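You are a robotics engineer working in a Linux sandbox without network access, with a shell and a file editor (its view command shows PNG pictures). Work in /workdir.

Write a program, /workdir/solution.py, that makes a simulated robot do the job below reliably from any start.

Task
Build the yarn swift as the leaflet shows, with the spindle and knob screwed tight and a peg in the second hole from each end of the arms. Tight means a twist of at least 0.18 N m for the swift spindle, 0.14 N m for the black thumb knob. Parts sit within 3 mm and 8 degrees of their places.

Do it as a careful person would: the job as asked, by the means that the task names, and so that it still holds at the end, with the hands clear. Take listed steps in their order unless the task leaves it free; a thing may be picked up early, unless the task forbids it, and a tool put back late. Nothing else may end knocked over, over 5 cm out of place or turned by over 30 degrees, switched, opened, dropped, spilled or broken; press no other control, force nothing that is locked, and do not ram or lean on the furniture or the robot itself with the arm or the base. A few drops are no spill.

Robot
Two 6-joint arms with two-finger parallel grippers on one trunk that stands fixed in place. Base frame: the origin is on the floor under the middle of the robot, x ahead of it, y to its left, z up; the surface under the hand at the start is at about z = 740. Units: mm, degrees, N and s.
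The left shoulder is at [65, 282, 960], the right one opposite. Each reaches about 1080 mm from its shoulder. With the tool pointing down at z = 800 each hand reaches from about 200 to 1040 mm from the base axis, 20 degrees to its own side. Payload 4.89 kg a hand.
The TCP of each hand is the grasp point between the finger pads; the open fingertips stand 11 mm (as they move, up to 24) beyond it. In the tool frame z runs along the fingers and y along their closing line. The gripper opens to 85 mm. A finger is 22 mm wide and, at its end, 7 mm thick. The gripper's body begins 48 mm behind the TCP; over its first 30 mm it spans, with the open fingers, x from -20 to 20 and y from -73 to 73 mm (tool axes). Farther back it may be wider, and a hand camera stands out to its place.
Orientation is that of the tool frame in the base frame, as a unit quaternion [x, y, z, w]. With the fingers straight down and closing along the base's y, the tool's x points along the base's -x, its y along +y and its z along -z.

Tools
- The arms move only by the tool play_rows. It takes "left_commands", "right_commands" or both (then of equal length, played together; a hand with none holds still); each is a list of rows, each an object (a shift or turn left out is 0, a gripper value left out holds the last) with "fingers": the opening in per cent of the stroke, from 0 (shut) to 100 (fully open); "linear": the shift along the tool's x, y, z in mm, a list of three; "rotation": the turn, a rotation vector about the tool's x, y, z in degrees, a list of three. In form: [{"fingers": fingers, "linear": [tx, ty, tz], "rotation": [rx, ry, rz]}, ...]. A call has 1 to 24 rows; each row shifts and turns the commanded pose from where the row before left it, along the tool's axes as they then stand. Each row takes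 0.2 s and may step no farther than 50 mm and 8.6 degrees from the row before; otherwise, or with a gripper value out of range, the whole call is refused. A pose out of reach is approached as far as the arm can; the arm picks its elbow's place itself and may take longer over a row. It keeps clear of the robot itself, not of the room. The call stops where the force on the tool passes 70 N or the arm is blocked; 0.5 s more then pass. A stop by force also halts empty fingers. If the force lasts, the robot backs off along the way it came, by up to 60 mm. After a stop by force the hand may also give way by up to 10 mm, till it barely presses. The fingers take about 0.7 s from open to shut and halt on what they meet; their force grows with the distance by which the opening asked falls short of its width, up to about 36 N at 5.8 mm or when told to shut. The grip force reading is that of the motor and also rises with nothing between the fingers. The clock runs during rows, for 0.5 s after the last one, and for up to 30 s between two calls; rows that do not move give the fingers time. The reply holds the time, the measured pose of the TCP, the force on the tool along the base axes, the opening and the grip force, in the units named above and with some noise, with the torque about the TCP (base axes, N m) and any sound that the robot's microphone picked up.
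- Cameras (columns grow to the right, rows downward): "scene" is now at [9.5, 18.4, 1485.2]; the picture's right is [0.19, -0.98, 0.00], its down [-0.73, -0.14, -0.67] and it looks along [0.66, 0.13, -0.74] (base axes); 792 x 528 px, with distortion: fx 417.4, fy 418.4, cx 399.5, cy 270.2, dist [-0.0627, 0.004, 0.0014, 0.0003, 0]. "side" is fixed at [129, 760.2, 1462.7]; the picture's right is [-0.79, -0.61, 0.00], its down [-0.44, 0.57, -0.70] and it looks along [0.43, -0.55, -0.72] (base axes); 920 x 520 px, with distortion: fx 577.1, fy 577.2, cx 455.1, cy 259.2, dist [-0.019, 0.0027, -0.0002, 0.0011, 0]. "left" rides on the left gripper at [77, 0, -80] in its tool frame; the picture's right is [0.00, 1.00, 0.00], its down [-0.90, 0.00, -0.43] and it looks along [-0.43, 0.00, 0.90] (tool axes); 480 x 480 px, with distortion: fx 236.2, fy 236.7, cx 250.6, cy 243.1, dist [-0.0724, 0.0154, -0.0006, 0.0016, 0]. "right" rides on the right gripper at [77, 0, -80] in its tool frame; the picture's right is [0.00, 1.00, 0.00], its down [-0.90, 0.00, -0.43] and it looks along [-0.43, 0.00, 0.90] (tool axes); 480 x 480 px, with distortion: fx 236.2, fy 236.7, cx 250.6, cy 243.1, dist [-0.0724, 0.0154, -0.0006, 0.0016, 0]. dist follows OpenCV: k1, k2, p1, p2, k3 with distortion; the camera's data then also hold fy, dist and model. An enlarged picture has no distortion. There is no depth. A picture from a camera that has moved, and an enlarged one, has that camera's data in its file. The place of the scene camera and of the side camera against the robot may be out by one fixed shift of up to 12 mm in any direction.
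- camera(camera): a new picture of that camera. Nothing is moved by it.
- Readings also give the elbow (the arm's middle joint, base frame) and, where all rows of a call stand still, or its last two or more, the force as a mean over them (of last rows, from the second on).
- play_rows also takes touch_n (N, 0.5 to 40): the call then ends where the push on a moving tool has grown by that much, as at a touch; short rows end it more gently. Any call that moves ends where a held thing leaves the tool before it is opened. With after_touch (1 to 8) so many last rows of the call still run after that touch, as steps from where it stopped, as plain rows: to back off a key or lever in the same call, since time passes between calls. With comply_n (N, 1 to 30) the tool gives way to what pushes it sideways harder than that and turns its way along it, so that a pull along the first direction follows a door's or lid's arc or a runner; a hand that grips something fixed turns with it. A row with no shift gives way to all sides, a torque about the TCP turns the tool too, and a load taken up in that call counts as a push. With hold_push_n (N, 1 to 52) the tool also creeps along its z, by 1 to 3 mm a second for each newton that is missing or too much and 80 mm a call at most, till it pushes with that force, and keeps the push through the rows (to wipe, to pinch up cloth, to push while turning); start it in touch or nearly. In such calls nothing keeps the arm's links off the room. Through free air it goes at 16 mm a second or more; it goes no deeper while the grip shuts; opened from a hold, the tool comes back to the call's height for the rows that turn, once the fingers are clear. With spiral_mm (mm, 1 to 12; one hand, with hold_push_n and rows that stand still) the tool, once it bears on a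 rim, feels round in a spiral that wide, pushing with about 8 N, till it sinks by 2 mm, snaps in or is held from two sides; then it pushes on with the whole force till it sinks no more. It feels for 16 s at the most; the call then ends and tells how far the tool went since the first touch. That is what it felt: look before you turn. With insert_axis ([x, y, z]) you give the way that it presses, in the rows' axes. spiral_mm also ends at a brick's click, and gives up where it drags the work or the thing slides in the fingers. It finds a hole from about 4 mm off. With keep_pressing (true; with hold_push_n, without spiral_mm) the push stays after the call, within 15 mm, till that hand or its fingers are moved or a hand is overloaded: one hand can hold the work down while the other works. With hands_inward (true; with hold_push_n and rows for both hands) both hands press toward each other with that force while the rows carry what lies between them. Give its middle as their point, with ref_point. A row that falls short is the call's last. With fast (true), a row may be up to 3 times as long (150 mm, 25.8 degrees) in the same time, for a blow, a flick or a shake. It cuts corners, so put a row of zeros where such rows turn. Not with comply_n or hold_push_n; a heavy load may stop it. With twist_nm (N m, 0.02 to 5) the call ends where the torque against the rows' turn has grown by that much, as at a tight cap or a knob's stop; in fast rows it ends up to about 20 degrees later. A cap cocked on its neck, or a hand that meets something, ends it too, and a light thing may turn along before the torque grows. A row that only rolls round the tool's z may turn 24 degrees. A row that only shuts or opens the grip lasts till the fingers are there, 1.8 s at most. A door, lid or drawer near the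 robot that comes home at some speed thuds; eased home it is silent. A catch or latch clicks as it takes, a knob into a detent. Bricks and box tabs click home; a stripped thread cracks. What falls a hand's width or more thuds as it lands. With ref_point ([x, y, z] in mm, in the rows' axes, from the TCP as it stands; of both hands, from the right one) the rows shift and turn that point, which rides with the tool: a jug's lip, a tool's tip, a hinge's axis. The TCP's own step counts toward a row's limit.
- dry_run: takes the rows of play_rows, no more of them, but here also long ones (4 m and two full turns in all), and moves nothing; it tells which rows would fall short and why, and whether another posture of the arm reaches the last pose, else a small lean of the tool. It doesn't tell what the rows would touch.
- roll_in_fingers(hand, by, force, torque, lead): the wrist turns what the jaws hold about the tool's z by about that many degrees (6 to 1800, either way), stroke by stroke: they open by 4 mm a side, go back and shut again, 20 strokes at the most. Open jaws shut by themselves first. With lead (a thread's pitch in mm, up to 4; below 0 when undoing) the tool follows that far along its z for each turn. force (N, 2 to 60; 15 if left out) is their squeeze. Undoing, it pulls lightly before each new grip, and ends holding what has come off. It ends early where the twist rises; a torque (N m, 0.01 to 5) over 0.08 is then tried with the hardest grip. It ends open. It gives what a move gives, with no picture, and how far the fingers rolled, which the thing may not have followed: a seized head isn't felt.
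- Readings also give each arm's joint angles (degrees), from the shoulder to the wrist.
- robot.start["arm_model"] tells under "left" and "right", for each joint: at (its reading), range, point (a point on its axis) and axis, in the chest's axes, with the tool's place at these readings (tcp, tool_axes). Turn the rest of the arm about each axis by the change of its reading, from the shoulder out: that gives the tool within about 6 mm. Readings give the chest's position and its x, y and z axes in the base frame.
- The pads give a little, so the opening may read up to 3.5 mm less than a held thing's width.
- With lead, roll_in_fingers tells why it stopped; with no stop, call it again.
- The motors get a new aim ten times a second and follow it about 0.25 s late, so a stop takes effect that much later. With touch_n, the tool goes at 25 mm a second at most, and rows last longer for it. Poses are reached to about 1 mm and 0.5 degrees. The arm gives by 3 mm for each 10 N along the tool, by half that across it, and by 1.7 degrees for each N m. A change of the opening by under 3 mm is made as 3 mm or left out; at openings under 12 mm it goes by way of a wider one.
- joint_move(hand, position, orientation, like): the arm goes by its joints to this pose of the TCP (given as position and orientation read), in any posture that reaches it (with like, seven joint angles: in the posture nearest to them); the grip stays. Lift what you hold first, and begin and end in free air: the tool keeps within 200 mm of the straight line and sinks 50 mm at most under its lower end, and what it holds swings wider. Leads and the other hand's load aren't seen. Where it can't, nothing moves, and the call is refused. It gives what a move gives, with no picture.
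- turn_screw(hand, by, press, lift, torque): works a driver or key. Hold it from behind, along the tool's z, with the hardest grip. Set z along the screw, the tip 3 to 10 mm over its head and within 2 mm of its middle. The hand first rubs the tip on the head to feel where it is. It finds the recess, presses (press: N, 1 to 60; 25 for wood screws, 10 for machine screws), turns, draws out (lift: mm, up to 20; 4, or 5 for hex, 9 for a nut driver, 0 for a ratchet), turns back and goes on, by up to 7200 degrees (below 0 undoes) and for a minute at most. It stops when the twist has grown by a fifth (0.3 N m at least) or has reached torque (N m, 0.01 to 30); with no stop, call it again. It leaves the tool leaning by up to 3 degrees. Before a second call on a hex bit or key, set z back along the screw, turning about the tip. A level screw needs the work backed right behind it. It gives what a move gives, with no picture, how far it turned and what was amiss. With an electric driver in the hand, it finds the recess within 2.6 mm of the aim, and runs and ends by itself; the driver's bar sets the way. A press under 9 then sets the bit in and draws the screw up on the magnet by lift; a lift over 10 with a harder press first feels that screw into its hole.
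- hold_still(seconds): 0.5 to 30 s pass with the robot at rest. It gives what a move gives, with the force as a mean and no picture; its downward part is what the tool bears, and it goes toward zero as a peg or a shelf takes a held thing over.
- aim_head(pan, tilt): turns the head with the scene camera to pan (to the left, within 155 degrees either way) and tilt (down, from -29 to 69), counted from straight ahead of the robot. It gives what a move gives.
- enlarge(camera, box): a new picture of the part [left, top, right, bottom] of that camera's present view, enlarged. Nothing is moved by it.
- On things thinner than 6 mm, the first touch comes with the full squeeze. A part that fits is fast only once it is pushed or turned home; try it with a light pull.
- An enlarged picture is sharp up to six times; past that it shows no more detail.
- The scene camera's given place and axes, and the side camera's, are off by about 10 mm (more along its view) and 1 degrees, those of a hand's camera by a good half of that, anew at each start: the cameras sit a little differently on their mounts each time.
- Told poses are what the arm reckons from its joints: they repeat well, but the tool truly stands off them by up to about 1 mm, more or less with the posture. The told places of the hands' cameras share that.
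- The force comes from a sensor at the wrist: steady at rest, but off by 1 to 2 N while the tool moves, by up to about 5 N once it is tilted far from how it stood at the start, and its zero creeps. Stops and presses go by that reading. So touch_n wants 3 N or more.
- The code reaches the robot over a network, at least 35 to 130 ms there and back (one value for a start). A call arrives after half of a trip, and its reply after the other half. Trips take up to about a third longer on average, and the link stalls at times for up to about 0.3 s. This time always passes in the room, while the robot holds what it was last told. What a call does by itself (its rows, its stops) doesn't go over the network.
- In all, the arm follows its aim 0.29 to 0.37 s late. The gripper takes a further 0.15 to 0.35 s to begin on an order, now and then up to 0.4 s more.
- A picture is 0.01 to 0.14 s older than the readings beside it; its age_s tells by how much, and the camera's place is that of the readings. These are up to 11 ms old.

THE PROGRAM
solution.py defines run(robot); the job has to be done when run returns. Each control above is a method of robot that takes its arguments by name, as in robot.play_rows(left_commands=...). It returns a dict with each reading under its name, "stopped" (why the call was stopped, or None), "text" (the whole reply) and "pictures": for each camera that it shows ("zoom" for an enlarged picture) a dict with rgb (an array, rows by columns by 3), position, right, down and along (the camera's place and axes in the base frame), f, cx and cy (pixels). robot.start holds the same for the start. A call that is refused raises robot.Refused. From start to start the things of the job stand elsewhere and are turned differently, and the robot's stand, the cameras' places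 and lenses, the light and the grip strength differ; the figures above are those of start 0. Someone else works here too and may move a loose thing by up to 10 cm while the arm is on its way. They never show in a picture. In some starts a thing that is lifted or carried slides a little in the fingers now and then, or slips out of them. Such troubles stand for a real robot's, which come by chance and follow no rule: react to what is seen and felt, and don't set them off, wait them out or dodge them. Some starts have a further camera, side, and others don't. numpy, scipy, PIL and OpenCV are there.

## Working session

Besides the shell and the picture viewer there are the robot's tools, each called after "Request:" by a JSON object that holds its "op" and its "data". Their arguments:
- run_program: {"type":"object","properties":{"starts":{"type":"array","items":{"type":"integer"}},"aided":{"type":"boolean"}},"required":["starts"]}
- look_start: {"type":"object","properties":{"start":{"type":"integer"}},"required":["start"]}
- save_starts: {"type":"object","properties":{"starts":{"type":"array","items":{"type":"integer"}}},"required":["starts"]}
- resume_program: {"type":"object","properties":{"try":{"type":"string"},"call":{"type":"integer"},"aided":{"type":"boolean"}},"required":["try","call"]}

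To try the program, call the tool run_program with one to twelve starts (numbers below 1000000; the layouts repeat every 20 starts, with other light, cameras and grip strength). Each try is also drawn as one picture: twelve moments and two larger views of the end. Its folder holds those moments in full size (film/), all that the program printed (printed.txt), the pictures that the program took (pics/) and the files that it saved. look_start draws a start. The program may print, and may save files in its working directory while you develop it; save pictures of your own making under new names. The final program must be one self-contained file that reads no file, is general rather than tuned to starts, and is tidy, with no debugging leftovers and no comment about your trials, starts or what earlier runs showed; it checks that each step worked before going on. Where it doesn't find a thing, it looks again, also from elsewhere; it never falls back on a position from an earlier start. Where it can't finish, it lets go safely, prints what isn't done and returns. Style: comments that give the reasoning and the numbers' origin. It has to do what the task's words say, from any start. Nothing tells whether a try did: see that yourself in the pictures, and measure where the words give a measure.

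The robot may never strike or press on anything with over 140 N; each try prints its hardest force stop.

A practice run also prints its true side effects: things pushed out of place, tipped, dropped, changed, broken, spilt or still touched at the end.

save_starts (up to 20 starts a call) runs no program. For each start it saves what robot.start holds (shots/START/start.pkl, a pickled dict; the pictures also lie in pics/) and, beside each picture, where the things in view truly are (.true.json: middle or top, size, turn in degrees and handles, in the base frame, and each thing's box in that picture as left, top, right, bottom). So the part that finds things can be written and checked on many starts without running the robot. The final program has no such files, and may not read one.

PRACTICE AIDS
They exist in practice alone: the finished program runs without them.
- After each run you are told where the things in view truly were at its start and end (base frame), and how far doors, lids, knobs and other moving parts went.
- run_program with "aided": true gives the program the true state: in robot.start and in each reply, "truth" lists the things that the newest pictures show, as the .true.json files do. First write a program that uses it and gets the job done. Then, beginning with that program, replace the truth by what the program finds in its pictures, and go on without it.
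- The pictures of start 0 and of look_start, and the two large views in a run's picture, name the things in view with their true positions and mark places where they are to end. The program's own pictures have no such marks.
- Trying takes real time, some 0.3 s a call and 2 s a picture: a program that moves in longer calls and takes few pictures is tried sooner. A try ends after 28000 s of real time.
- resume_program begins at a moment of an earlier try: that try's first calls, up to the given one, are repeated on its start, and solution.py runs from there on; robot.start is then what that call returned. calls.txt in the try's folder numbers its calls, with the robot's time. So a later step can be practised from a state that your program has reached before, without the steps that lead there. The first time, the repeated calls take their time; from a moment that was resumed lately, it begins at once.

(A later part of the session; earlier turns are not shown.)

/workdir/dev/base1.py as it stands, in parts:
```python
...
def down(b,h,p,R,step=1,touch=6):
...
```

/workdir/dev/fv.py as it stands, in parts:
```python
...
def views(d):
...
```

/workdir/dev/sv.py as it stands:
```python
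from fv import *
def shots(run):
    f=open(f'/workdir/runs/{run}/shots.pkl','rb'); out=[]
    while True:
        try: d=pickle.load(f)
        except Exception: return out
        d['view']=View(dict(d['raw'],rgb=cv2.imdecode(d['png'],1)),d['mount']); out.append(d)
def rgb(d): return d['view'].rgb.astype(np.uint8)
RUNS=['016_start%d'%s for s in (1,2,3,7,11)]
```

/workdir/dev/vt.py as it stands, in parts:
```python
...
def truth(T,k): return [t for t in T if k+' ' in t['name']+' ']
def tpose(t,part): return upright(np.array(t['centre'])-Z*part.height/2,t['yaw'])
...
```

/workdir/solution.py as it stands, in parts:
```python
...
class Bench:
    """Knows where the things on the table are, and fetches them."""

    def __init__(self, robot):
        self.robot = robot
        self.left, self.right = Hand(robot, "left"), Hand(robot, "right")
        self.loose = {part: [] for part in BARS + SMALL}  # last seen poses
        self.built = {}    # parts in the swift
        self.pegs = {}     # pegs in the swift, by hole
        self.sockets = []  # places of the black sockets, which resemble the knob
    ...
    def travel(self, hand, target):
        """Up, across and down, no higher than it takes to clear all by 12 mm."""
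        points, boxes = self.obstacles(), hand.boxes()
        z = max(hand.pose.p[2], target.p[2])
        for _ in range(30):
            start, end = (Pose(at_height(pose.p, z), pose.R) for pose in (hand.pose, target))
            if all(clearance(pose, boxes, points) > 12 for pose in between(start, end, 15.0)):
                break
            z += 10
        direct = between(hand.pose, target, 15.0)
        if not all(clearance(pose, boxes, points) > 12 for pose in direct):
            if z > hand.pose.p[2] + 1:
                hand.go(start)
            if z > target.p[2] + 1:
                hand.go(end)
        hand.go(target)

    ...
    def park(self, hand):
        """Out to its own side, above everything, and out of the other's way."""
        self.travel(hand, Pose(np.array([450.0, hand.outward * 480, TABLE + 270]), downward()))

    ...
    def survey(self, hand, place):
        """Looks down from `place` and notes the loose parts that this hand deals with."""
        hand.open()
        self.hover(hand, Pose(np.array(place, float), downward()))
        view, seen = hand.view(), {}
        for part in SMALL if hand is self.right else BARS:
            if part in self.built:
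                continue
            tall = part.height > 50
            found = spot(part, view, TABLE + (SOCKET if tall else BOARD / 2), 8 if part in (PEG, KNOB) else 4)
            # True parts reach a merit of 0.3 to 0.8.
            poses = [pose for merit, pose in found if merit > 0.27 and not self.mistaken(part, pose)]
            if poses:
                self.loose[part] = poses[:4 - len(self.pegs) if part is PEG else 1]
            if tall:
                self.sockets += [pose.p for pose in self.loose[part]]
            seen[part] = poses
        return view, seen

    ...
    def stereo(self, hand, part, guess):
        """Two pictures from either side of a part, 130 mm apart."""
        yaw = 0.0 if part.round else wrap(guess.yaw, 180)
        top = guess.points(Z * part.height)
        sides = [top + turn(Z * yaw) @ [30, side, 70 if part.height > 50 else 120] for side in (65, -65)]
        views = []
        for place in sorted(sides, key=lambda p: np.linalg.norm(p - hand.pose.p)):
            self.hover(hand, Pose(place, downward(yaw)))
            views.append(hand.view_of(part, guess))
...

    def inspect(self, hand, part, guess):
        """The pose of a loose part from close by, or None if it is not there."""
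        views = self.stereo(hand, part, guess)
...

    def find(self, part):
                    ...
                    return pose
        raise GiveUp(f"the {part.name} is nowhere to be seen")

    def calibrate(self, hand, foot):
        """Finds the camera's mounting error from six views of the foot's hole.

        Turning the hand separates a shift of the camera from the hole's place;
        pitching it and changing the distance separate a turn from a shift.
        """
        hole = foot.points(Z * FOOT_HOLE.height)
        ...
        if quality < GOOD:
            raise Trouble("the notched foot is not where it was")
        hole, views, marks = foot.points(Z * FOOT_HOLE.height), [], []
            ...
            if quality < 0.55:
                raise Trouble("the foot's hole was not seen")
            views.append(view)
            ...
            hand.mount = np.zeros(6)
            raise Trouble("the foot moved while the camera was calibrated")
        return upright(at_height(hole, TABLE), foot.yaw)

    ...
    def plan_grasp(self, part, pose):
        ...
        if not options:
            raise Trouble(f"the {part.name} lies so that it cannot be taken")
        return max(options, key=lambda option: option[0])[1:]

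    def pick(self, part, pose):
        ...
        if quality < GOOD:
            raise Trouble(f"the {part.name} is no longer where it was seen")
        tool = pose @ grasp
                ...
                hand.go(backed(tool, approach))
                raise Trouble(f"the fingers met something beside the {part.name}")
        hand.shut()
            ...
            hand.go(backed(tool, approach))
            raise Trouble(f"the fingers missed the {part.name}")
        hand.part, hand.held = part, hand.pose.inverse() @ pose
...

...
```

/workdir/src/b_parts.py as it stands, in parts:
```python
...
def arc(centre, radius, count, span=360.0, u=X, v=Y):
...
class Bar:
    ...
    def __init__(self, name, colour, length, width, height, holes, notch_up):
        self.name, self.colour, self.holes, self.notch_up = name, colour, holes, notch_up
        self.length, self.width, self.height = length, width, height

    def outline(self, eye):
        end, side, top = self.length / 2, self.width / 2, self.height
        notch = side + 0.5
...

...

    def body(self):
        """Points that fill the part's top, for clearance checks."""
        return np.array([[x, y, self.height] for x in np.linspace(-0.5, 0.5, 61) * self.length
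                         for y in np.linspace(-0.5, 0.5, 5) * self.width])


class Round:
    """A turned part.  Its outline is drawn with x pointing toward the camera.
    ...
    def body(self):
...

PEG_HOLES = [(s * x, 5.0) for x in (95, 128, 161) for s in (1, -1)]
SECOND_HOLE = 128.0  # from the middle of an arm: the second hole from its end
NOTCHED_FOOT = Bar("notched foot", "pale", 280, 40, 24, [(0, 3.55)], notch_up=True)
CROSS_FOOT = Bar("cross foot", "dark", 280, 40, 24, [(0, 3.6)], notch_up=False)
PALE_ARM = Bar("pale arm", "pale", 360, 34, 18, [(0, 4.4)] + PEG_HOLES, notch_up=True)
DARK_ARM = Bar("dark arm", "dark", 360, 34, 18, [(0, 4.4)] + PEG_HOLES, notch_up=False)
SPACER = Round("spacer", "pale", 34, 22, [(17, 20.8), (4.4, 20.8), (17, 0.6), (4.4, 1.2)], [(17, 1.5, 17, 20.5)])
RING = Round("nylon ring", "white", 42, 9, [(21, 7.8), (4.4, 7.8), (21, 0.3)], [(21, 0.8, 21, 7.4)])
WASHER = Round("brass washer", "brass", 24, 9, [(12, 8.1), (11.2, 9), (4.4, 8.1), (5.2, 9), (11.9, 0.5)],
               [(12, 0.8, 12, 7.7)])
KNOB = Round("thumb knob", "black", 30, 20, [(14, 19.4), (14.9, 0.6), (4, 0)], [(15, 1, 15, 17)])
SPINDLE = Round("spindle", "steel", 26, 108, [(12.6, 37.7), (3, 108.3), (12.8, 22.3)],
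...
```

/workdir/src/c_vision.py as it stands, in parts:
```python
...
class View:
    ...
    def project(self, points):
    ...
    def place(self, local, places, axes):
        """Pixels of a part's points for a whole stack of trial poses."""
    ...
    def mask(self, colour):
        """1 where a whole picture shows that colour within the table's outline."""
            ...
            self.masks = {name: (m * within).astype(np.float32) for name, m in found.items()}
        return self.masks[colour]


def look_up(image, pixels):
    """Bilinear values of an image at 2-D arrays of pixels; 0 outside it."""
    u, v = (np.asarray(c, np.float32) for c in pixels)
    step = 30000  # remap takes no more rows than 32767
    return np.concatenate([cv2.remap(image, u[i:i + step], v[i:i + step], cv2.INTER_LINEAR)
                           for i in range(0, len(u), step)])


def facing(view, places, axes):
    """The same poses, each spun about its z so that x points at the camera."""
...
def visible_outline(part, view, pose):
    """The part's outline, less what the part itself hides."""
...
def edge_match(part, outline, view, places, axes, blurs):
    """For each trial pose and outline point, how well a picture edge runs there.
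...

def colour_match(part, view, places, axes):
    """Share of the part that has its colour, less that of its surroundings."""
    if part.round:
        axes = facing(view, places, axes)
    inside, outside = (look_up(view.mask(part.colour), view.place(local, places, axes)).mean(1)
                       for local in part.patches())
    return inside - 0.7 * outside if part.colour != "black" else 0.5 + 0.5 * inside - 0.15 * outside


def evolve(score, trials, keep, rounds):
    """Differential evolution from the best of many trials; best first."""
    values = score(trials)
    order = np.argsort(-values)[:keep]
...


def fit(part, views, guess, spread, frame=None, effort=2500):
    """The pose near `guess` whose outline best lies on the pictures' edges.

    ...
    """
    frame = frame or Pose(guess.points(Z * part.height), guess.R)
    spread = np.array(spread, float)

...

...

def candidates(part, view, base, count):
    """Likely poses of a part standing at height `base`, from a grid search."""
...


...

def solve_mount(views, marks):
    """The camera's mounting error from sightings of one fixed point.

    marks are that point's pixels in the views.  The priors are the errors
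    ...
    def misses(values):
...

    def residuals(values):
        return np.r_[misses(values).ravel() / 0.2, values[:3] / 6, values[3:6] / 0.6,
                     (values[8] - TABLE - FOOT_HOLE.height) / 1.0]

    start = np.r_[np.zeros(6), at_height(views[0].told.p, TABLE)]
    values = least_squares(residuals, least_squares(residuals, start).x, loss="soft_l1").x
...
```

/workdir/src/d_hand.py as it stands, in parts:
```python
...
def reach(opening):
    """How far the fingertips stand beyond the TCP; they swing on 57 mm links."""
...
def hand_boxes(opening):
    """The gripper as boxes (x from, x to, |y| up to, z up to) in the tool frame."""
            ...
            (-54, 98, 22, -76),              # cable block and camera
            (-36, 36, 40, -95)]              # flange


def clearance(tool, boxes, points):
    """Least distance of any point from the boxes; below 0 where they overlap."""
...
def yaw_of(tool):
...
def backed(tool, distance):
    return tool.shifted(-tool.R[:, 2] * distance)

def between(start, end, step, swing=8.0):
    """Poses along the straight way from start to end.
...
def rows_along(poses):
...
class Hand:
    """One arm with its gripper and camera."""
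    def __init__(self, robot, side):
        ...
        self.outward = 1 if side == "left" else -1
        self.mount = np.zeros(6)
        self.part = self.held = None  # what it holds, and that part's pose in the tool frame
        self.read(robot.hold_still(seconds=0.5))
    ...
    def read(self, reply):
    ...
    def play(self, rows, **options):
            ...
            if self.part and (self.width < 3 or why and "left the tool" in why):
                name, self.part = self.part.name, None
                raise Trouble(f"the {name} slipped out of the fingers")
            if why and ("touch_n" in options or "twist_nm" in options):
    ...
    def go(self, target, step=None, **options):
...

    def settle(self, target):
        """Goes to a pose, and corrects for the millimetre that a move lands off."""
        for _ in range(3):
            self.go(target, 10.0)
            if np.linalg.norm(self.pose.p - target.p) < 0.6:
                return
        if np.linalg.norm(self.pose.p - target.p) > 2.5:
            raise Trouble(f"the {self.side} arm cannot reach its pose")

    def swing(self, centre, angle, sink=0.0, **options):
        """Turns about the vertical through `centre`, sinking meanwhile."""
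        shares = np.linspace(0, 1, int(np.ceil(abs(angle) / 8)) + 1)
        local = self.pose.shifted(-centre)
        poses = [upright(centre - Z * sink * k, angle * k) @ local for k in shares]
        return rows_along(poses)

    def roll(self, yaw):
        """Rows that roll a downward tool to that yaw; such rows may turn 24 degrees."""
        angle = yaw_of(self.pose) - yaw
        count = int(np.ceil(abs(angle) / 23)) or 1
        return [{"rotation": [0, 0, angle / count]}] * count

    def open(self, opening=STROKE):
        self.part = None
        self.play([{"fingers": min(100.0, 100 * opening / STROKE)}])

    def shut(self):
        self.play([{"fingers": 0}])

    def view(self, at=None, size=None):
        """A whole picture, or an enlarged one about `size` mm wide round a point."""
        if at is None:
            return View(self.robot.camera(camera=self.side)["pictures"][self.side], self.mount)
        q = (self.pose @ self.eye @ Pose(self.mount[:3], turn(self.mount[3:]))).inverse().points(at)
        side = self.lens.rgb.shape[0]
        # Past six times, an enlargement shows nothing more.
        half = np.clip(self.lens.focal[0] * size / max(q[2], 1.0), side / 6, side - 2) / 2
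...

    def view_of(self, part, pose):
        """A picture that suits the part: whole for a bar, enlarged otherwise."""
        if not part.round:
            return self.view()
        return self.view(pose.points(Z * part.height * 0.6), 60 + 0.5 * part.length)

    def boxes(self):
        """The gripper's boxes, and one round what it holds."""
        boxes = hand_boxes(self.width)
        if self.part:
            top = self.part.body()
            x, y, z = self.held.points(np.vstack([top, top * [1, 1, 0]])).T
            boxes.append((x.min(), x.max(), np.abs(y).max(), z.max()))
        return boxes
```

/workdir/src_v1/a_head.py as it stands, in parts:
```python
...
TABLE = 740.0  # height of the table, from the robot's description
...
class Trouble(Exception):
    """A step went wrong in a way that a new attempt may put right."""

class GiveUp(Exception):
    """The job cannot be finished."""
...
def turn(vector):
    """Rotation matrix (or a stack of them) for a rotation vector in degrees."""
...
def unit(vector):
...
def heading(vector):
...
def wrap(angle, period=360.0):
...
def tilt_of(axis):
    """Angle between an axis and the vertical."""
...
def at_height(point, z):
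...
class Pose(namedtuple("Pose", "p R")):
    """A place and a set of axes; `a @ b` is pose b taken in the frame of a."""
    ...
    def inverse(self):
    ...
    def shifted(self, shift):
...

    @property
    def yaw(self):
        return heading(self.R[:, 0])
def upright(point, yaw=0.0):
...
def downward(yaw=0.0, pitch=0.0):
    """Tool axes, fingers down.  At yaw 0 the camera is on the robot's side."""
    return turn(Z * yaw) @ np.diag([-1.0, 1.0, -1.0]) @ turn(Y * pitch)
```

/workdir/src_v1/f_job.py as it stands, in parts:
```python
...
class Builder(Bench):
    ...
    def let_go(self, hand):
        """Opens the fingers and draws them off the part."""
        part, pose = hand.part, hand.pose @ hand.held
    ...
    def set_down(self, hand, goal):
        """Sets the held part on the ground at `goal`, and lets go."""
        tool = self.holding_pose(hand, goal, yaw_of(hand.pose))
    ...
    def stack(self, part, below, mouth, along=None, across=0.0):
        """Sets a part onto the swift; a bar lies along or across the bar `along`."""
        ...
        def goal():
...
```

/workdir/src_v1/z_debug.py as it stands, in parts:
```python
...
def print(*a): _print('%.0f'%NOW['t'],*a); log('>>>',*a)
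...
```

```bash
cd /workdir && python3 - <<'E'
p='src/a_head.py'; s=open(p).read()
s=s.replace('''    @property
    def yaw(self):''','''    def moved(self, local):
        """The same axes at a point that is given in them."""
        return Pose(self.points(local), self.R)

    @property
    def axis(self):
        return self.R[:, 2]

    @property
    def tilt(self):
        return tilt_of(self.axis)

    @property
    def yaw(self):''')
s=s.replace('''    """Tool axes, fingers down.  At yaw 0 the camera is on the robot's side."""''','''    """Tool axes, fingers down.  At yaw 0 the camera is on the robot's side.

    A positive pitch raises the camera and points the fingers toward its side.
    """''')
open(p,'w').write(s)

p='src/b_parts.py'; s=open(p).read()
s=s.replace('''    def outline(self, eye):
        edges = [arc(Z * z, r, int(12 + 2 * r)) for r, z in self.circles]''','''    def lower_end(self, top):
        """The bare part up to that height."""
        return Round(self.name, None, self.width, top, [c for c in self.bare.circles if c[1] <= top],
                     [w for w in self.bare.walls if w[3] <= top])

    def outline(self, eye):
        edges = [arc(Z * z, r, int(12 + 2 * r)) for r, z in self.circles]''')
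s=s.replace('''    def body(self):
        """Points that fill the part's top, for clearance checks."""
        return np.array([[x, y, self.height] for x in np.linspace(-0.5, 0.5, 61) * self.length
                         for y in np.linspace(-0.5, 0.5, 5) * self.width])
''','''    def body(self):
        """Points over the part's surface, for clearance checks."""
        return np.array([[x, y, z] for x in np.linspace(-0.5, 0.5, 61) * self.length
                         for y in np.linspace(-0.5, 0.5, 5) * self.width for z in (0, self.height)])
''')
s=s.replace('''        self.length, self.width, self.height = length, width, height
''','''        self.length, self.width, self.height, self.bare = length, width, height, self
''')
i=s.index('KNOB = Round')
s=s[:i]+'''KNOB = Round("thumb knob", "black", 30, 20, [(14, 19.4), (14.8, 14), (14.9, 0.6), (3.6, 0)], [(15, 1, 15, 17)])
SPINDLE = Round("spindle", "steel", 26, 108, [(12.4, 37.8), (2.85, 108.3), (12.6, 22.1)],
                [(3.9, 39, 3.9, 106), (13, 22.6, 13, 37.4)], face=(13, 38), stem=([(2.2, 0.5)], [(3, 1.5, 3, 21)]))
PEG = Round("peg", "pale", 18, 106, [], [(8, 17, 8, 42), (8, 42, 6.6, 86)], ball=(9.2, 97),
            stem=([(8, 16.1), (3.9, 0.3)], [(4.55, 1.5, 4.55, 15)]))
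SOCKET = Round("socket", "black", 18, 16, [], [(9, 0, 9, 16)])

# Single features to aim at, each with its origin in the plane of its mouth.
FOOT_HOLE = Round("foot's hole", None, 7, 0, [(3.55, 0)])
PEG_HOLE = Round("peg hole", None, 10, 0, [(5, -1)])
ROD_TIP = Round("rod's tip", None, 8, 0, [(2.85, 0.3)], [(3.9, -12, 3.9, -2)])
KNOB_BORE = Round("knob's bore", None, 7, 0, [(3.6, 0)])


def middle(part, pose):
    return pose.moved(Z * part.height / 2)


def about_middle(part, pose, rotation):
    """The part's pose after a turn about its middle, given in its own axes."""
    return (middle(part, pose) @ Pose(np.zeros(3), turn(rotation))).moved(-Z * part.height / 2)
'''
s=s.replace('PEG_HOLES','ARM_HOLES')
open(p,'w').write(s)

p='src/c_vision.py'; s=open(p).read()
s=s.replace('''    "pale":''','''    "board": ((-0.75, -0.12, -0.17), (-0.15, 0.12, -0.06)),
    "pale":''')
s=s.replace('''        return self.masks[colour]

''','''        return self.masks[colour]

    def blank(self, part, pose):
        """Takes a thing that is accounted for out of the mask of its colour."""
        points = pose.points(part.body())
        if ((points - self.camera.p) @ self.camera.axis).min() > 10:
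            hull = cv2.convexHull(np.column_stack(self.project(points)).round().astype(np.int32))
            cv2.fillConvexPoly(self.mask(part.colour), hull, 0)

''')
i=s.index('def colour_match'); j=s.index('def evolve')
s=s[:i]+'''def colour_match(part, view, places, axes):
    """Share of the part that has its colour, less that of its surroundings."""
    patches = part.patches(lying=tilt_of(axes[0, :, 2]) > 45)
    if part.round:
        axes = facing(view, places, axes)
    inside, outside = (look_up(view.mask(part.colour), view.place(local, places, axes)).mean(1) for local in patches)
    if part.colour == "black":  # it shines in places, and its shadow is black too
        return 0.5 + 0.5 * inside - 0.15 * outside
    return inside - 0.7 * outside


'''+s[j:]
s=s.replace("frame = frame or Pose(guess.points(Z * part.height), guess.R)","frame = frame or guess.moved(Z * part.height)")
i=s.index('def candidates'); j=s.index('def solve_mount')
s=s[:i]+'''def candidates(part, view, level, lying, count):
    """Likely poses of a part with its middle at height `level`, from a grid search."""
    step = 4.0 if not part.round else 3.0 if lying and part.tall else 2.0
    x, y = np.meshgrid(np.arange(-480, 480, step), np.arange(-480, 480, step))
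    middles = np.column_stack([x.ravel(), y.ravel(), np.zeros(x.size)]) + at_height(view.camera.p, level)
    # Only places with the colour close by are worth a test.
    coloured = middles + (0 if lying else part.patches()[0].mean(0) - Z * part.height / 2)
    near = cv2.dilate(view.mask(part.colour), np.ones((7, 7)))
    middles = middles[look_up(near, view.project(coloured[:, None]))[:, 0] > 0.5]
    if not len(middles):
        return []
    if lying:
        turns = [turn(Z * yaw) @ turn(Y * 90) for yaw in (range(0, 360, 6) if part.tall else range(0, 180, 20))]
    else:
        turns = [turn(Z * yaw) for yaw in ([0] if part.round else range(-90, 90, 3))]
    scores = np.array([colour_match(part, view, middles - R[:, 2] * part.height / 2, np.tile(R, (len(middles), 1, 1)))
                       for R in turns])
    best, axes = scores.max(0), np.array(turns)[scores.argmax(0)]
    places = middles - axes[:, :, 2] * part.height / 2
    if part.round and not lying:  # shadows blur a small part's colour, but not its rim
        outline = visible_outline(part, view, upright(at_height(view.camera.p, places[0, 2]) + X * 100))
        best *= 2 * edge_match(part, outline, view, places, axes, (1.5,))[0].mean(1)
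    found = []
    while len(found) < count and best.max() > 0.2:
        k = best.argmax()
        found.append(Pose(places[k], axes[k]))
        best[np.linalg.norm(places - places[k], axis=1) < 30] = 0
    return found


def spot(part, view, level, spread, lying=False, count=4):
    """Sightings of a part in one whole picture as (merit, pose), best first."""
    found = []
    for guess in candidates(part, view, level, lying, count):
        if lying:
            pose, quality = fit(part.bare, [view], guess, spread, middle(part, guess), effort=1200)
        else:
            pose, quality = fit(part, [view], guess, spread, effort=600)
        found.append((quality * float(colour_match(part, view, pose.p[None], pose.R[None])[0]), pose))
    return sorted(found, key=lambda pair: -pair[0])


'''+s[j:]
s=s.replace('''def solve_mount(views, marks):
    """The camera's mounting error from sightings of one fixed point.
''','''def solve_mount(views, marks, height):
    """The camera's mounting error from sightings of one point at a known height.
''')
s=s.replace('''        return np.r_[misses(values).ravel() / 0.2, values[:3] / 6, values[3:6] / 0.6,
                     (values[8] - TABLE - FOOT_HOLE.height) / 1.0]''','''        return np.r_[misses(values).ravel() / 0.2, values[:3] / 6, values[3:6] / 0.6, values[8] - height]''')
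s=s.replace("at_height(views[0].told.p, TABLE)","at_height(views[0].told.p, height)")
open(p,'w').write(s)
E
cd dev && cat > w9.py <<'E'
from sv import *
# lying search on surveys
for r in RUNS:
    for d in shots(r):
        if d['tag']!='survey': continue
        v=d['view']; T=d['truth']
        for t in truth(T,'notched'): v.blank(NOTCHED_FOOT,tpose(t,NOTCHED_FOOT))
        for key in ('peg','spindle','knob','spacer'):
            part=KEY[key]
            if not(d['part']=='all' or d['part'].endswith(key)): continue
            t0=time.time(); F=spot(part,v,TABLE+4+part.width/2,(4,4,8,6,14,0) if part.tall else (4,4,4,15,15,0),True,4)
            tt=truth(T,key); out=[]
            for m,p in F:
                c=middle(part,p).p; t=min(tt,key=lambda t:np.linalg.norm(c-t['centre'])) if tt else None
                out.append('%.2f%s'%(m,'*%.0f'%np.linalg.norm(c-t['centre']) if t and t['tilt']>45 and np.linalg.norm(c-t['centre'])<20 else 'u' if t and np.linalg.norm((c-t['centre'])[:2])<45 else ''))
            n=sum(t['tilt']>45 for t in tt)
            if n or F and F[0][0]>0.25: print(r[4:],d['part'][:5],key,'lying',n,out,'%.1fs'%(time.time()-t0))
E
python3 w9.py
```

```text
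start1 spind spindle lying 1 ['0.38*2', '0.19u', '0.18*19', '0.10u'] 0.5s
start1 peg peg lying 1 ['0.56', '0.51u', '0.48u', '0.48'] 0.5s
start1 thumb knob lying 1 ['0.27*16', '0.16', '0.15', '0.14'] 0.4s
start1 space spacer lying 1 ['0.58*5', '0.33', '0.22', '0.08'] 0.3s
start1 peg peg lying 2 ['0.48*2', '0.37*2', '0.27u', '0.23u'] 0.5s
start1 all peg lying 2 ['0.59*2', '0.44*5', '0.38u', '0.36u'] 0.5s
start1 all spindle lying 1 ['0.31*1', '0.16*15', '0.10u', '0.10u'] 0.4s
start1 all knob lying 1 ['0.22u', '0.19', '0.19', '0.11'] 0.3s
start1 all spacer lying 1 ['0.55*6', '0.26', '0.14', '0.14'] 0.3s
start1 all peg lying 2 ['0.66*1', '0.56', '0.49', '0.43*3'] 0.7s
start1 all spindle lying 1 ['0.42*1', '0.22', '0.17', '0.16*14'] 0.4s
start1 all knob lying 1 ['0.22', '0.21*4', '0.17', '0.14'] 0.3s
start1 all spacer lying 1 ['0.62*4', '0.35', '0.16', '0.07'] 0.3s
start2 spind spindle lying 1 ['0.35', '0.30', '0.24', '0.19'] 0.5s
start2 peg peg lying 1 ['0.60', '0.54', '0.49', '0.49'] 0.6s
start2 thumb knob lying 0 ['0.34u', '0.25', '0.19', '0.17'] 0.3s
start2 space spacer lying 0 ['0.32', '0.21', '0.19u', '0.06'] 0.4s
start2 peg peg lying 2 ['0.52*2', '0.48u', '0.46*14', '0.41u'] 0.6s
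start2 all peg lying 2 ['0.50*2', '0.42u', '0.40u', '0.27'] 0.4s
start2 all spindle lying 1 ['0.05u', '0.04', '0.04*18', '0.03'] 0.3s
start2 all knob lying 0 ['0.44u', '0.42', '0.19', '0.16'] 0.3s
start2 all spacer lying 0 ['0.51u', '0.19u', '0.17', '0.06'] 0.3s
start2 all peg lying 2 ['0.54u', '0.47u', '0.35*12', '0.27*9'] 0.5s
start2 all spindle lying 1 ['0.03', '0.03', '0.03', '0.02'] 0.4s
start2 all knob lying 0 ['0.34u', '0.18', '0.16', '0.09'] 0.3s
start2 all spacer lying 0 ['0.38', '0.19u', '0.15', '0.12'] 0.3s
start3 peg peg lying 1 ['0.55', '0.52', '0.49', '0.48'] 0.7s
start3 thumb knob lying 0 ['0.43', '0.30u', '0.20', '0.13'] 0.4s
start3 space spacer lying 0 ['0.37u', '0.16', '0.14', '0.05'] 0.3s
start3 peg peg lying 2 ['0.71*5', '0.69*2', '0.43*14', '0.39*15'] 0.7s
start3 all peg lying 2 ['0.67*9', '0.55*2', '0.54*14', '0.49*10'] 0.5s
start3 all spindle lying 0 ['0.33', '0.30', '0.24', '0.23'] 0.5s
start3 all spacer lying 0 ['0.28u', '0.17', '0.14', '0.13'] 0.3s
start3 all peg lying 2 ['0.72*5', '0.72*2', '0.45*5', '0.42*16'] 0.7s
start3 all spindle lying 0 ['0.28', '0.24', '0.21', '0.19'] 0.8s
start3 all knob lying 0 ['0.37', '0.29u', '0.26', '0.21'] 0.3s
start3 all spacer lying 0 ['0.27u', '0.24', '0.24', '0.11'] 0.3s
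start7 spind spindle lying 1 ['0.41*4', '0.18*19', '0.17u', '0.13u'] 0.5s
start7 peg peg lying 0 ['0.57', '0.56', '0.52', '0.49'] 0.7s
start7 thumb knob lying 1 ['0.24', '0.21', '0.16', '0.14'] 0.4s
start7 space spacer lying 0 ['0.45u', '0.21', '0.17', '0.08'] 0.3s
start7 peg peg lying 1 ['0.55u', '0.50u', '0.47u', '0.26*13'] 0.5s
start7 all peg lying 1 ['0.64', '0.58u', '0.51u', '0.50u'] 0.6s
start7 all spindle lying 1 ['0.32*3', '0.17u', '0.17*6', '0.08'] 0.5s
start7 all knob lying 1 ['0.41*5', '0.26', '0.22', '0.15'] 0.3s
start7 all spacer lying 0 ['0.36u', '0.32', '0.17', '0.16'] 0.3s
start7 all peg lying 1 ['0.66', '0.64u', '0.51', '0.46u'] 0.7s
start7 all spindle lying 1 ['0.38*4', '0.30', '0.29', '0.14*19'] 0.5s
start7 all knob lying 1 ['0.23', '0.19', '0.15', '0.13'] 0.3s
start7 all spacer lying 0 ['0.29u', '0.24', '0.21', '0.18'] 0.3s
start11 spind spindle lying 1 ['0.24*2', '0.13*3', '0.08u', '0.07u'] 0.5s
start11 peg peg lying 1 ['0.69*4', '0.51', '0.48', '0.39*13'] 0.7s
start11 thumb knob lying 0 ['0.36', '0.22', '0.15', '0.14'] 0.4s
start11 space spacer lying 0 ['0.34', '0.15', '0.14', '0.08'] 0.3s
start11 peg peg lying 1 ['0.69*6', '0.65', '0.47', '0.45*14'] 0.6s
start11 all peg lying 1 ['0.64*10', '0.53*13', '0.39u', '0.27u'] 0.5s
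start11 all spindle lying 1 ['0.03', '0.03', '0.03', '0.03'] 0.4s
start11 all knob lying 0 ['0.31', '0.31', '0.18', '0.11'] 0.3s
start11 all spacer lying 0 ['0.31', '0.15', '0.10', '0.08'] 0.3s
start11 all peg lying 1 ['0.63*7', '0.44*9', '0.37u', '0.26'] 0.4s
start11 all spindle lying 1 ['0.12', '0.05', '0.03', '0.01'] 0.4s
start11 all knob lying 0 ['0.39', '0.20', '0.19', '0.10'] 0.2s
start11 all spacer lying 0 ['0.34', '0.09', '0.05', '0.01'] 0.3s
```

```bash
cd /workdir && python3 - <<'E'
p='src/d_hand.py'; s=open(p).read()
s=s.replace('''            (-36, 36, 40, -95)]              # flange
''','''            (-36, 36, 40, -95),              # flange
            (-70, 70, 70, -180)]             # wrist
''')
s=s.replace("return tool.shifted(-tool.R[:, 2] * distance)","return tool.shifted(-tool.axis * distance)")
s=s.replace('''        self.mount = np.zeros(6)
''','''        self.base = np.array([60.0, 420.0 * self.outward, 960.0])  # where the arm's first two axes meet
        self.mount = np.zeros(6)
''')
s=s.replace('''                name, self.part = self.part.name, None
                raise Trouble(f"the {name} slipped out of the fingers")''','''                name, self.part = self.part.name, None
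                raise Slipped(f"the {name} slipped out of the fingers")''')
i=s.index('    def settle('); j=s.index('    def roll(')
s=s[:i]+'''    def settle(self, target):
        """Goes to a pose, and corrects for the millimetre that a move lands off."""
        for _ in range(3):
            self.go(target, 10.0)
            if np.linalg.norm(self.pose.p - target.p) < 0.6:
                return
        if np.linalg.norm(self.pose.p - target.p) > 2.5:
            raise Trouble(f"the {self.side} arm cannot reach its pose")

    def bring(self, point, step, **options):
        """Shifts the held part's origin to a point, the tool's axes as they are."""
        return self.go(self.pose.shifted(point - self.load.p), step, **options)

    @property
    def load(self):
        return self.pose @ self.held

    def overreach(self, tool):
        """The level shift by which a pose lies too far out; zero if it is in reach.

        From the arm's model: two links of 817 mm in all, one of 100 that stands
        133 to the side, and the wrist 242 behind the TCP.  The links are taken
        27 mm shorter, so that the arm is never quite stretched.
        """
        way = backed(tool, 242).p - self.base
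        limit = np.hypot(np.sqrt(max(805 ** 2 - way[2] ** 2, 0)) + 85, 133)
        way[2] = 0
        return unit(way) * max(np.linalg.norm(way) - limit, 0)

    def swing(self, centre, angle, sink=0.0):
        """Rows that turn the tool about the vertical through `centre`, sinking meanwhile."""
        shares = np.linspace(0, 1, int(np.ceil(abs(angle) / 8)) + 1)
        local = self.pose.shifted(-centre)
        return rows_along([upright(centre - Z * sink * k, angle * k) @ local for k in shares])

'''+s[j:]
i=s.index('    def view_of(')
s=s[:i]+'''    def view_of(self, part, pose):
        """A picture that suits the part: whole for a bar, enlarged otherwise."""
        if not part.round:
            return self.view()
        return self.view(pose.points(Z * part.height * 0.6), 60 + part.length * (1.0 if pose.tilt > 45 else 0.5))

    def boxes(self):
        """The gripper's boxes, and one round what it holds."""
        boxes = hand_boxes(self.width)
        if self.part:
            x, y, z = self.held.points(self.part.body()).T
            boxes.append((x.min(), x.max(), np.abs(y).max(), z.max()))
        return boxes

    def holding_pose(self, goal, yaw):
        """The tool pose that puts the held part at `goal`, the tool's yaw near `yaw`.

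        A round part may be spun about its axis at will, a bar by half turns.
        """
        spin = wrap(heading(goal.R.T @ turn(Z * yaw) @ Y) - heading(self.held.R.T @ Y))
        spin = spin if self.part.round else 180 * round(spin / 180)
        return goal @ upright((0, 0, 0), spin) @ self.held.inverse()

    def measure_grip(self):
        """Measures how the part sits in the fingers; it can slide and pivot on the pads."""
        part, pads = self.part, backed(self.pose, 8 - reach(self.width))
        view = self.view(self.load.points(Z * 62), 125) if part.tall else self.view_of(part, self.load)
        # One view confuses the tool's x with its z; what slides does so mainly downward.
        spread = (2.5 if part.round else 1.5, 2, 7, 2.5, 9, 0 if part.round else 1.5)
        pose, quality = fit(part.bare, [view], self.load, spread, pads, effort=5000)
        if quality < 0.4 or np.linalg.norm(pose.p - self.load.p) > 5:
            wide = fit(part.bare, [view], self.load, np.multiply(spread, (3, 1, 2.3, 1, 2, 1)), pads, effort=20000)
            pose, quality = wide if wide[1] > quality + 0.04 else (pose, quality)
        if quality < 0.25:
            raise Trouble(f"the {part.name} does not sit in the fingers as it should")
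        self.held = self.pose.inverse() @ pose
'''
open(p,'w').write(s)
p='src/a_head.py'; s=open(p).read()
s=s.replace('''class GiveUp''','''class Slipped(Trouble):
    """A part has fallen out of the fingers."""


class GiveUp''')
open(p,'w').write(s)
E
cat > src/e_bench.py <<'E'


# ------------------------------------------------------- finding and picking

BARS = (NOTCHED_FOOT, CROSS_FOOT, PALE_ARM, DARK_ARM)
SMALL = (SPINDLE, PEG, SPACER, RING, WASHER, KNOB)
TOPPLING = (SPINDLE, PEG, SPACER, KNOB)  # these can come to rest on their sides
BOARD = 6.0     # thickness of the parts boards
SOCKETED = 7.0  # height at which spindle and pegs stand in their sockets
GOOD = 0.33     # least quality of a true fit; clutter reaches about 0.25
LIKELY = 0.27   # in a whole picture a true part has a merit of 0.3 to 0.8 ...
POSSIBLE = 0.15  # ... and less only in shadow or half hidden

# Width at the place gripped, and heights of the fingertips above the part's
# underside, the best first.  Flat parts are taken nearly to the ground, since
# they may slide; spindle and pegs so that their tops stay clear of the palm.
GRIPS = {NOTCHED_FOOT: (40, (4, 11)), CROSS_FOOT: (40, (4, 11)),
         PALE_ARM: (34, (2.5, 7, 10)), DARK_ARM: (34, (2.5, 7, 10)),
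         SPACER: (34, (6,)), RING: (42, (1.5,)), WASHER: (24, (1.5,)), KNOB: (30, (4,)),
         SPINDLE: (8, (50,)), PEG: (15.5, (46,))}
# A bar is held just beside its notch (half a notch 20.5, half a finger 11 and
# 4.5 to spare), which leaves its middle hole in plain view of the camera.
BESIDE_NOTCH = 36.0
# A lying part is taken at this pitch and stands after a quarter turn, at -38.
# Both keep the hand and its camera 25 mm or more over the table.
SLANT = 52.0


def on_side(part, centre, direction):
    """The pose of a round part that lies with its top toward `direction`."""
    return Pose(centre, turn(Z * direction) @ turn(Y * 90)).moved(-Z * part.height / 2)


def room_in(free, cell):
    """For each cell of a map, its distance from the nearest one that is not free."""
    free = cv2.morphologyEx(free.astype(np.uint8), cv2.MORPH_CLOSE, np.ones((3, 3)))
    free[[0, -1]] = free[:, [0, -1]] = 0
    return cv2.distanceTransform(free, cv2.DIST_L2, 5) * cell


class Bench:
    """Knows where the things on the table are, and fetches them."""

    CELL = 4.0
    GROUND = np.stack(np.meshgrid(np.arange(250, 1050, CELL), np.arange(-750, 650, CELL), [TABLE],
                                  indexing="ij"), axis=-1)[:, :, 0]

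    def __init__(self, robot):
        self.left, self.right = Hand(robot, "left"), Hand(robot, "right")
        self.loose = {part: [] for part in BARS + SMALL}  # last seen poses
        self.built = {}    # parts in the swift
        self.pegs = {}     # pegs in the swift, by hole
        self.sockets = []  # the sockets that have been emptied
        self.lost = {}     # the places over which parts left the fingers unplanned

    def hand_for(self, part):
        return self.right if part.round else self.left

    def things(self):
        """All that is known to be on the table, as (part, pose)."""
        return ([(part, pose) for part, poses in self.loose.items() for pose in poses] + list(self.built.items())
                + [(PEG, pose) for pose in self.pegs.values()] + [(SOCKET, pose) for pose in self.sockets])

    # ---- moving about

    def obstacles(self, but=None):
        return np.vstack([pose.points(part.body()) for part, pose in self.things() if pose is not but] + [[0, 0, 0]])

    def travel(self, hand, target):
        """Up, across and down, no higher than it takes to clear all by 12 mm."""
        points, boxes = self.obstacles(), hand.boxes()

        def clear(start, end):
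            return all(clearance(pose, boxes, points) > 12 for pose in between(start, end, 15.0))

        if not clear(hand.pose, target):
            for z in max(hand.pose.p[2], target.p[2]) + np.arange(0, 300, 10):
                start, end = (Pose(at_height(pose.p, z), pose.R) for pose in (hand.pose, target))
                if clear(start, end):
                    break
            for pose, low in ((start, hand.pose), (end, target)):
                if z > low.p[2] + 1:
                    hand.go(pose)
        hand.go(target)

    def hover(self, hand, target):
        """Travels to a pose for looking, drawn within reach and raised until it is clear."""
        points, boxes = self.obstacles(), hand.boxes()
        target = target.shifted(-hand.overreach(target))
        while clearance(target, boxes, points) < 14:
            target = target.shifted(Z * 5)
        self.travel(hand, target)

    def park(self, hand):
        """Out to its own side, above everything, and out of the other's way."""
        self.travel(hand, Pose(np.array([450.0, hand.outward * 480, TABLE + 270]), downward()))

    # ---- finding

    def survey(self, hand, place):
        """Looks down from `place` and notes the loose parts that this hand deals with."""
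        hand.open()
        self.hover(hand, Pose(np.array(place, float), downward()))
        view, seen = hand.view(), {}
        for part, pose in self.things():
            if part is SOCKET or pose is self.built.get(part) or any(pose is peg for peg in self.pegs.values()):
                view.blank(part, pose)
        for part in SMALL if hand is self.right else BARS:
            if part in self.built:
                continue
            level = TABLE + (SOCKETED if part.tall else BOARD / 2) + part.height / 2
            spread = (4, 4, 0, 0, 0, 0) if part.tall else (4, 4, 4, 15, 15, 0) if part.round else (8, 6, 6, 0, 3, 3)
            seen[part] = self.sift(part, spot(part, view, level, spread, count=8 if part in (PEG, KNOB) else 4))
            likely = [pose for merit, pose in seen[part] if merit > LIKELY]
            if likely:
                self.loose[part] = likely[:4 - len(self.pegs) if part is PEG else 1]
        return view, seen

    def sift(self, part, sightings):
        """Drops faint sightings, and those of a knob that are really of a black socket."""
        sockets = self.sockets + self.loose[PEG] + self.loose[SPINDLE] if part is KNOB else []
        return [(merit, pose) for merit, pose in sightings if merit > POSSIBLE
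                and all(np.linalg.norm((middle(part, pose).p - socket.p)[:2]) > 21 for socket in sockets)]

    def spot_fallen(self, part, view):
        """Sightings of a part on its side, or on top of something else."""
        for other, pose in self.things():
            if other is not part and other.colour:
                view.blank(other, pose)
        found = []
        if part in TOPPLING:
            spread = (4, 4, 8, 6, 14, 0) if part.tall else (4, 4, 4, 15, 15, 0)
            found += spot(part, view, TABLE + BOARD + part.width / 2, spread, lying=True, count=8)
        if not part.tall:
            spread = (4, 4, 14, 25, 25, 0) if part.round else (14, 8, 20, 10, 14, 4)
            for level in (25, 55, 85):
                found += spot(part, view, TABLE + level + part.height / 2, spread, count=2)
        return self.sift(part, found)

    def lookouts(self, hand, part):
        """Places to look from: where it fell, over the parts last seen, then all over.

        The camera sees from 20 degrees behind the vertical to 37 ahead, so the
        hand stands short of the farthest part.
        """
        if part in self.lost:
            yield at_height(self.lost[part], TABLE + 330)
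        known = np.array([pose.p for other in (SMALL if part.round else BARS) for pose in self.loose[other]])
        if len(known):
            far, centre = known[:, 0].max(), (known.min(0) + known.max(0)) / 2
            if part.round:
                yield min(far - 105, centre[0] + 40), centre[1], TABLE + 330
            else:
                yield centre[0], centre[1], TABLE + 400
        for x, y, z in ((600, 250, 440), (520, 450, 340), (720, 400, 340), (720, 100, 340),
                        (520, 100, 340), (600, -100, 400), (480, -180, 340), (720, -180, 340)):
            yield x, hand.outward * y, TABLE + z

    def stereo(self, hand, part, guess):
        """Two pictures from either side of a part, 130 mm apart."""
        yaw = 0.0 if part.round else wrap(guess.yaw, 180)
        standing = part.tall and guess.tilt < 45
        top = guess.points(Z * part.height) if standing else middle(part, guess).p + Z * 10
        sides = [top + turn(Z * yaw) @ [30, side, 70 if standing else 120] for side in (65, -65)]
        views = []
        for place in sorted(sides, key=lambda p: np.linalg.norm(p - hand.pose.p)):
            self.hover(hand, Pose(place, downward(yaw)))
            views.append(hand.view_of(part, guess))
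        return views

    def inspect(self, hand, part, guess, fallen=False):
        """The pose of a loose part from close by, or None if it is not there."""
        views, centre = self.stereo(hand, part, guess), middle(part, guess).p
        level = upright(centre - Z * part.height / 2, guess.yaw)
        fits = []
        if part.tall and guess.tilt < 45:
            fits.append(fit(part, views, level, (10, 10, 9, 0, 0, 0)))
        elif not part.tall:  # it may lean over a board's edge: a disc by up to 25 degrees
            spread = (12, 12, 8, 30, 30, 0) if part.round else (10, 10, 9, 15, 5, 4)
            fits.append(fit(part, views, level, spread, effort=5000))
            if fallen and guess.tilt < 45:
                fits += [fit(part, views, guess, np.add(spread, (4, 4, 14, 0, 0, 0)), effort=15000) for _ in range(3)]
        if fallen and part in TOPPLING and (guess.tilt > 45 or not part.tall):
            for offset in (0, 180, 0, 180) if part.tall else range(0, 360, 45):
                way = on_side(part, centre, heading(guess.axis) + offset)
                spread = (16, 12, 16, 10, 20, 0) if part.tall else (12, 12, 12, 28, 15, 0)
                fits.append(fit(part.bare, views, way, spread, middle(part, way), effort=8000))
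        pose, quality = max(fits, key=lambda pair: pair[1])
        if quality < GOOD:
            return None
        if fallen and part is KNOB and pose.tilt < 45:
            top = about_middle(part, pose, X * 180)
            if fit(KNOB_BORE, views, top, (2, 2, 2, 0, 0, 0), effort=300)[1] > 0.55:
                return top
        # The way it must be resting tells its height better than the pictures do.
        height = pose.p[2] - TABLE
        if pose.tilt < (8 if part.round else 2.5) and height < SOCKETED + 3:
            rest = 0 if height < BOARD / 2 else SOCKETED if part.tall else BOARD
            return upright(at_height(pose.points(Z * part.height), TABLE + rest), pose.yaw)
        return pose

    def find(self, part):
        """Looks for a part from one place after another, the likeliest sightings first."""
        hand, empty = self.hand_for(part), []
        for number, place in enumerate(self.lookouts(hand, part)):
            fallen = part in self.lost or number >= 2
            view, seen = self.survey(hand, place)
            sightings = [(merit, pose) for merit, pose in seen[part] if merit > (POSSIBLE if fallen else LIKELY)]
            if part is PEG:  # those nearest the swift first, while there is room beside it
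                sightings = [(merit + (2 + pose.p[1] / 300) * (merit > 0.45), pose) for merit, pose in sightings]
            if fallen:
                sightings += self.spot_fallen(part, view)
            tries = 0
            for _, guess in sorted(sightings, key=lambda pair: -pair[0]):
                centre = middle(part, guess).p
                if tries == 3 or any(np.linalg.norm(centre - p) < 12 for p in empty):
                    continue
                pose = self.inspect(hand, part, guess, fallen)
                if pose:
                    self.loose[part] = [pose] + [p for p in self.loose[part] if part is PEG
                                                 and np.linalg.norm(p.p - pose.p) > 25]
                    return pose
                empty.append(centre)
                tries += 1
        raise GiveUp(f"the {part.name} is nowhere to be seen")

    def calibrate(self, hand, foot):
        """Finds the camera's mounting error from six views of the foot's hole.

        Turning the hand separates a shift of the camera from the hole's place;
        pitching it and changing the distance separate a turn from a shift.
        """
        notch = Z * NOTCHED_FOOT.height / 2
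        hand.open()
        self.hover(hand, Pose(foot.points(notch) + [50, 0, 230], downward()))
        foot, quality = fit(NOTCHED_FOOT, [hand.view()], foot, (30, 30, 0, 0, 0, 6), effort=6000)
        if quality < GOOD:
            raise Trouble("the notched foot is not where it was")
        hole, height, views, marks = foot.points(notch), foot.points(notch)[2], [], []
        for yaw, pitch, offset in ((0, 0, (50, 0, 230)), (0, 20, (100, 70, 150)), (0, -20, (-40, -70, 150)),
                                   (-50, 0, (40, 0, 140)), (55, 0, (10, 0, 140)), (110, 0, (60, 0, 140))):
            yaw *= -hand.outward
            self.hover(hand, Pose(hole + turn(Z * yaw) @ offset, downward(yaw, pitch)))
            view = hand.view(hole, 90)
            mark, _ = fit(FOOT_HOLE, [view], upright(hole), (24, 24, 0, 0, 0, 0), effort=5000)
            mark, quality = fit(FOOT_HOLE, [view], mark, (2, 2, 12, 0, 0, 0), Pose(mark.p, view.camera.R), effort=300)
            if quality < 0.55:
                raise Trouble("the foot's hole was not seen")
            views.append(view)
            marks.append(np.array(view.project(mark.p)))
            hand.mount, hole, misses = solve_mount(views, marks, height)
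        # A foot that lay still leaves 0.1 to 0.6 mm.
        if misses.max() > 1.2:
            hand.mount = np.zeros(6)
            raise Trouble("the foot moved while the camera was calibrated")
        return upright(at_height(hole, height) - notch, foot.yaw)

    # ---- picking

    def standing_grasps(self, part, pose, lean=0.0):
        """Ways to take a part that is the right way up, as (cost, pose of the fingertips, margin).

        lean is the least angle by which the fingers are to point away from the camera.
        """
        width, levels = GRIPS[part]
        if part.round:
            pitches = (-lean, -lean - 10) if part.tall else (0, 10, -10, 20, -20)
            ways = [(abs(pitch + lean) / 6, Z * 0, yaw, pitch) for yaw in range(-180, 180, 10) for pitch in pitches]
            margins = (9,) if part.tall else (8, 5)
        else:
            ways = [(0.0, turn(Z * yaw) @ X * BESIDE_NOTCH, yaw, 0) for yaw in (0, 180)]
            margins = (6, 4, 2.5)
        for cost, place, yaw, pitch in ways:
            for level in levels:
                # Pitched fingers dip one corner, so they are held that much higher.
                tips = pose @ Pose(place + Z * (level + 11 * np.sin(np.radians(abs(pitch)))), downward(yaw, pitch))
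                corners = tips.points([[x, y * (width / 2 + 12), 0] for x in (-11, 11) for y in (-1, 1)])
                if corners[:, 2].min() > TABLE + 0.7:
                    for margin in margins:
                        yield cost + (level - levels[0]) / 3 + (margins[0] - margin) / 3, tips, margin

    def fallen_grasps(self, part, pose, slanted):
        """Ways to take a round part on its side or its head: slanted, or else from above."""
        floor = max(pose.points(part.body())[:, 2].min(), TABLE)
        # Along a spindle or peg, the first stretch leaves its lower end in view.
        stations = (60, 72, 50, 84) if part.tall else (part.height / 2,)
        direction = heading(pose.axis)
        yaws = range(-120, 121, 15) if pose.tilt > 135 else (direction,) if slanted else (direction, direction + 180)
        for rank, station in enumerate(stations):
            for yaw in yaws:
                for pitch in (SLANT,) if slanted else (0, 15, -15):
                    tips = backed(Pose(pose.points(Z * station), downward(yaw, pitch)), -1.5 if slanted else -7)
                    dip = tips.p[2] - 11 * np.sin(np.radians(abs(pitch))) - floor
                    for margin in (8, 4):
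                        yield rank + abs(pitch) / 15 + (8 - margin) / 3, tips.shifted(Z * max(1.2 - dip, 0)), margin

    def plan_grasp(self, part, pose, grasps):
        """The plainest grasp in reach with room round the hand, as (tool pose, opening)."""
        hand, width, points = self.hand_for(part), GRIPS[part][0], self.obstacles(but=pose)
        points = points[(np.linalg.norm(points - pose.p, axis=1) < 350) | (points[:, 2] == 0)]
        enough, options = 8.0 if part.round else 3.0, []
        for cost, tips, margin in grasps:
            tool, opening = backed(tips, reach(width)), width + 2 * margin
            if abs(yaw_of(tool)) <= 125:
                room = min(clearance(tool, hand_boxes(opening), points), enough)
                cost += abs(yaw_of(tool)) / 60 + np.linalg.norm(hand.overreach(tool)) / 3
                options.append((1.5 * room - cost, tool, opening))
        if not options:
            raise Trouble(f"the {part.name} lies so that it cannot be taken")
        return max(options, key=lambda option: option[0])[1:]

    def pick(self, part, pose, grasps):
        """Takes up a part; returns the pose in which it was found at the last look."""
        hand = self.hand_for(part)
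        tool, opening = self.plan_grasp(part, pose, grasps)
        grasp = pose.inverse() @ tool
        # The hand first stops with its fingertips 14 mm over the part ...
        rise = pose.points(part.body())[:, 2].max() + 14 - tool.points(Z * reach(opening))[2]
        away = (Z if part.tall else -tool.axis) * (rise if part.round else part.height + 12)
        away = away + Z * 11 * np.sin(np.radians(180 - tool.tilt))
        hand.open(opening)
        self.travel(hand, tool.shifted(away))
        # ... and looks once more, in case the part has been moved meanwhile.
        spread = (5, 5, 0, 0, 0, 0 if part.round and pose.tilt < 45 else 2)
        seen, quality = fit(part if pose.tilt < 45 else part.bare, [hand.view_of(part, pose)], pose, spread,
                            upright(middle(part, pose).p), effort=1000)
        if quality < GOOD:
            raise Trouble(f"the {part.name} is no longer where it was seen")
        tool = seen @ grasp
        hand.settle(tool.shifted(away))
        if hand.go(tool.shifted(unit(away) * 7), 5.0, touch_n=6) or hand.go(tool, 1.5, touch_n=6):
            # A stop just short is the board, on which the part then lies as well.
            if np.linalg.norm(hand.pose.p - tool.p) > (4 if pose.tilt < 45 else 7):
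                hand.go(tool.shifted(away))
                raise Trouble(f"the fingers met something beside the {part.name}")
        hand.shut()
        if abs(hand.width - GRIPS[part][0]) > 3:
            hand.open(opening)
            hand.go(tool.shifted(away))
            raise Trouble(f"the fingers missed the {part.name}")
        hand.part, hand.held = part, hand.pose.inverse() @ seen
        self.loose[part] = [other for other in self.loose[part] if other is not pose]
        self.lost.pop(part, None)
        if part.tall and pose.tilt < 45 and pose.p[2] > TABLE + BOARD:
            self.sockets.append(upright(at_height(pose.p, TABLE + BOARD)))
        hand.go(hand.pose.shifted(Z * (40 if pose.tilt < 45 else 80)), 10.0)
        return seen

    def let_go(self, hand):
        """Opens the fingers and draws them off the part."""
        part = hand.part
        top = hand.load.points(part.body())[:, 2].max()
        hand.open(max(part.width, hand.width) + 14)
        hand.go(hand.pose.shifted(Z * max(20, top + 42 - hand.pose.p[2])), 20.0)

    def set_down(self, hand, goal, yaw):
        """Sets the held part on the ground at `goal`, and lets go."""
        tool = hand.holding_pose(goal, yaw)
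        self.travel(hand, tool.shifted(Z * 30))
        if not hand.go(tool.shifted(Z * 9), 5.0, touch_n=5):
            hand.go(tool.shifted(-Z * 4), 1.0, touch_n=4)
        self.let_go(hand)

    def clear_spot(self):
        """A flat, bare place right of the swift, with nothing tall where a slanted hand goes."""
        wish = self.built[NOTCHED_FOOT].p + [-30, -330, 0]
        view, _ = self.survey(self.right, at_height(wish, TABLE + 330))
        tall = self.obstacles()
        tall = tall[tall[:, 2] > TABLE + 35][::8]
        options = []
        for surface, ground in (("table", self.GROUND), ("board", self.GROUND + Z * BOARD)):
            room = room_in(look_up(view.mask(surface), view.project(ground)) > 0.5, self.CELL)
            for place, space in zip(ground[room > 25], room[room > 25]):
                way = tall - place
                blocked = ((np.abs(way[:, 0]) < 90) & (way[:, 1] > -260) & (way[:, 1] < 90)).any()
                options.append((min(space, 70) - 0.08 * np.linalg.norm(place - wish) - 100 * blocked, place))
        if not options:
            raise Trouble("there is no room to lay a part down")
        return max(options, key=lambda option: option[0])[1]

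    def fetch(self, part, lean=0.0):
        """Takes up a part so that it can be held upright; returns where it was.

        One that has fallen over is laid in a clear spot with its top to the
        right, taken there at a slant and given a quarter turn.  One that is on
        its head takes two such turns.
        """
        hand, spot_ = self.hand_for(part), None
        for _ in range(6):
            pose = self.find(part)
            if pose.tilt < 45:
                return self.pick(part, pose, self.standing_grasps(part, pose, lean))
            if spot_ is None:
                spot_ = self.clear_spot()
                self.loose[part] = [pose] + [other for other in self.loose[part] if part is PEG]
            lying = on_side(part, spot_ + Z * part.width / 2, -90)
            ready = np.linalg.norm(pose.p - lying.p) < 60 and pose.axis @ lying.axis > 0.85
            pose = self.pick(part, pose, self.fallen_grasps(part, pose, ready or pose.tilt > 135))
            if ready and part.tall:
                return pose
            if ready:
                self.set_down(hand, upright(spot_), 0.0)
            else:
                self.set_down(hand, lying, -90.0 if hand.held.axis[0] < 0 else 90.0)
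            self.lost[part] = spot_
        raise Trouble(f"the {part.name} cannot be stood up")
E
```

```text
(no output)
```

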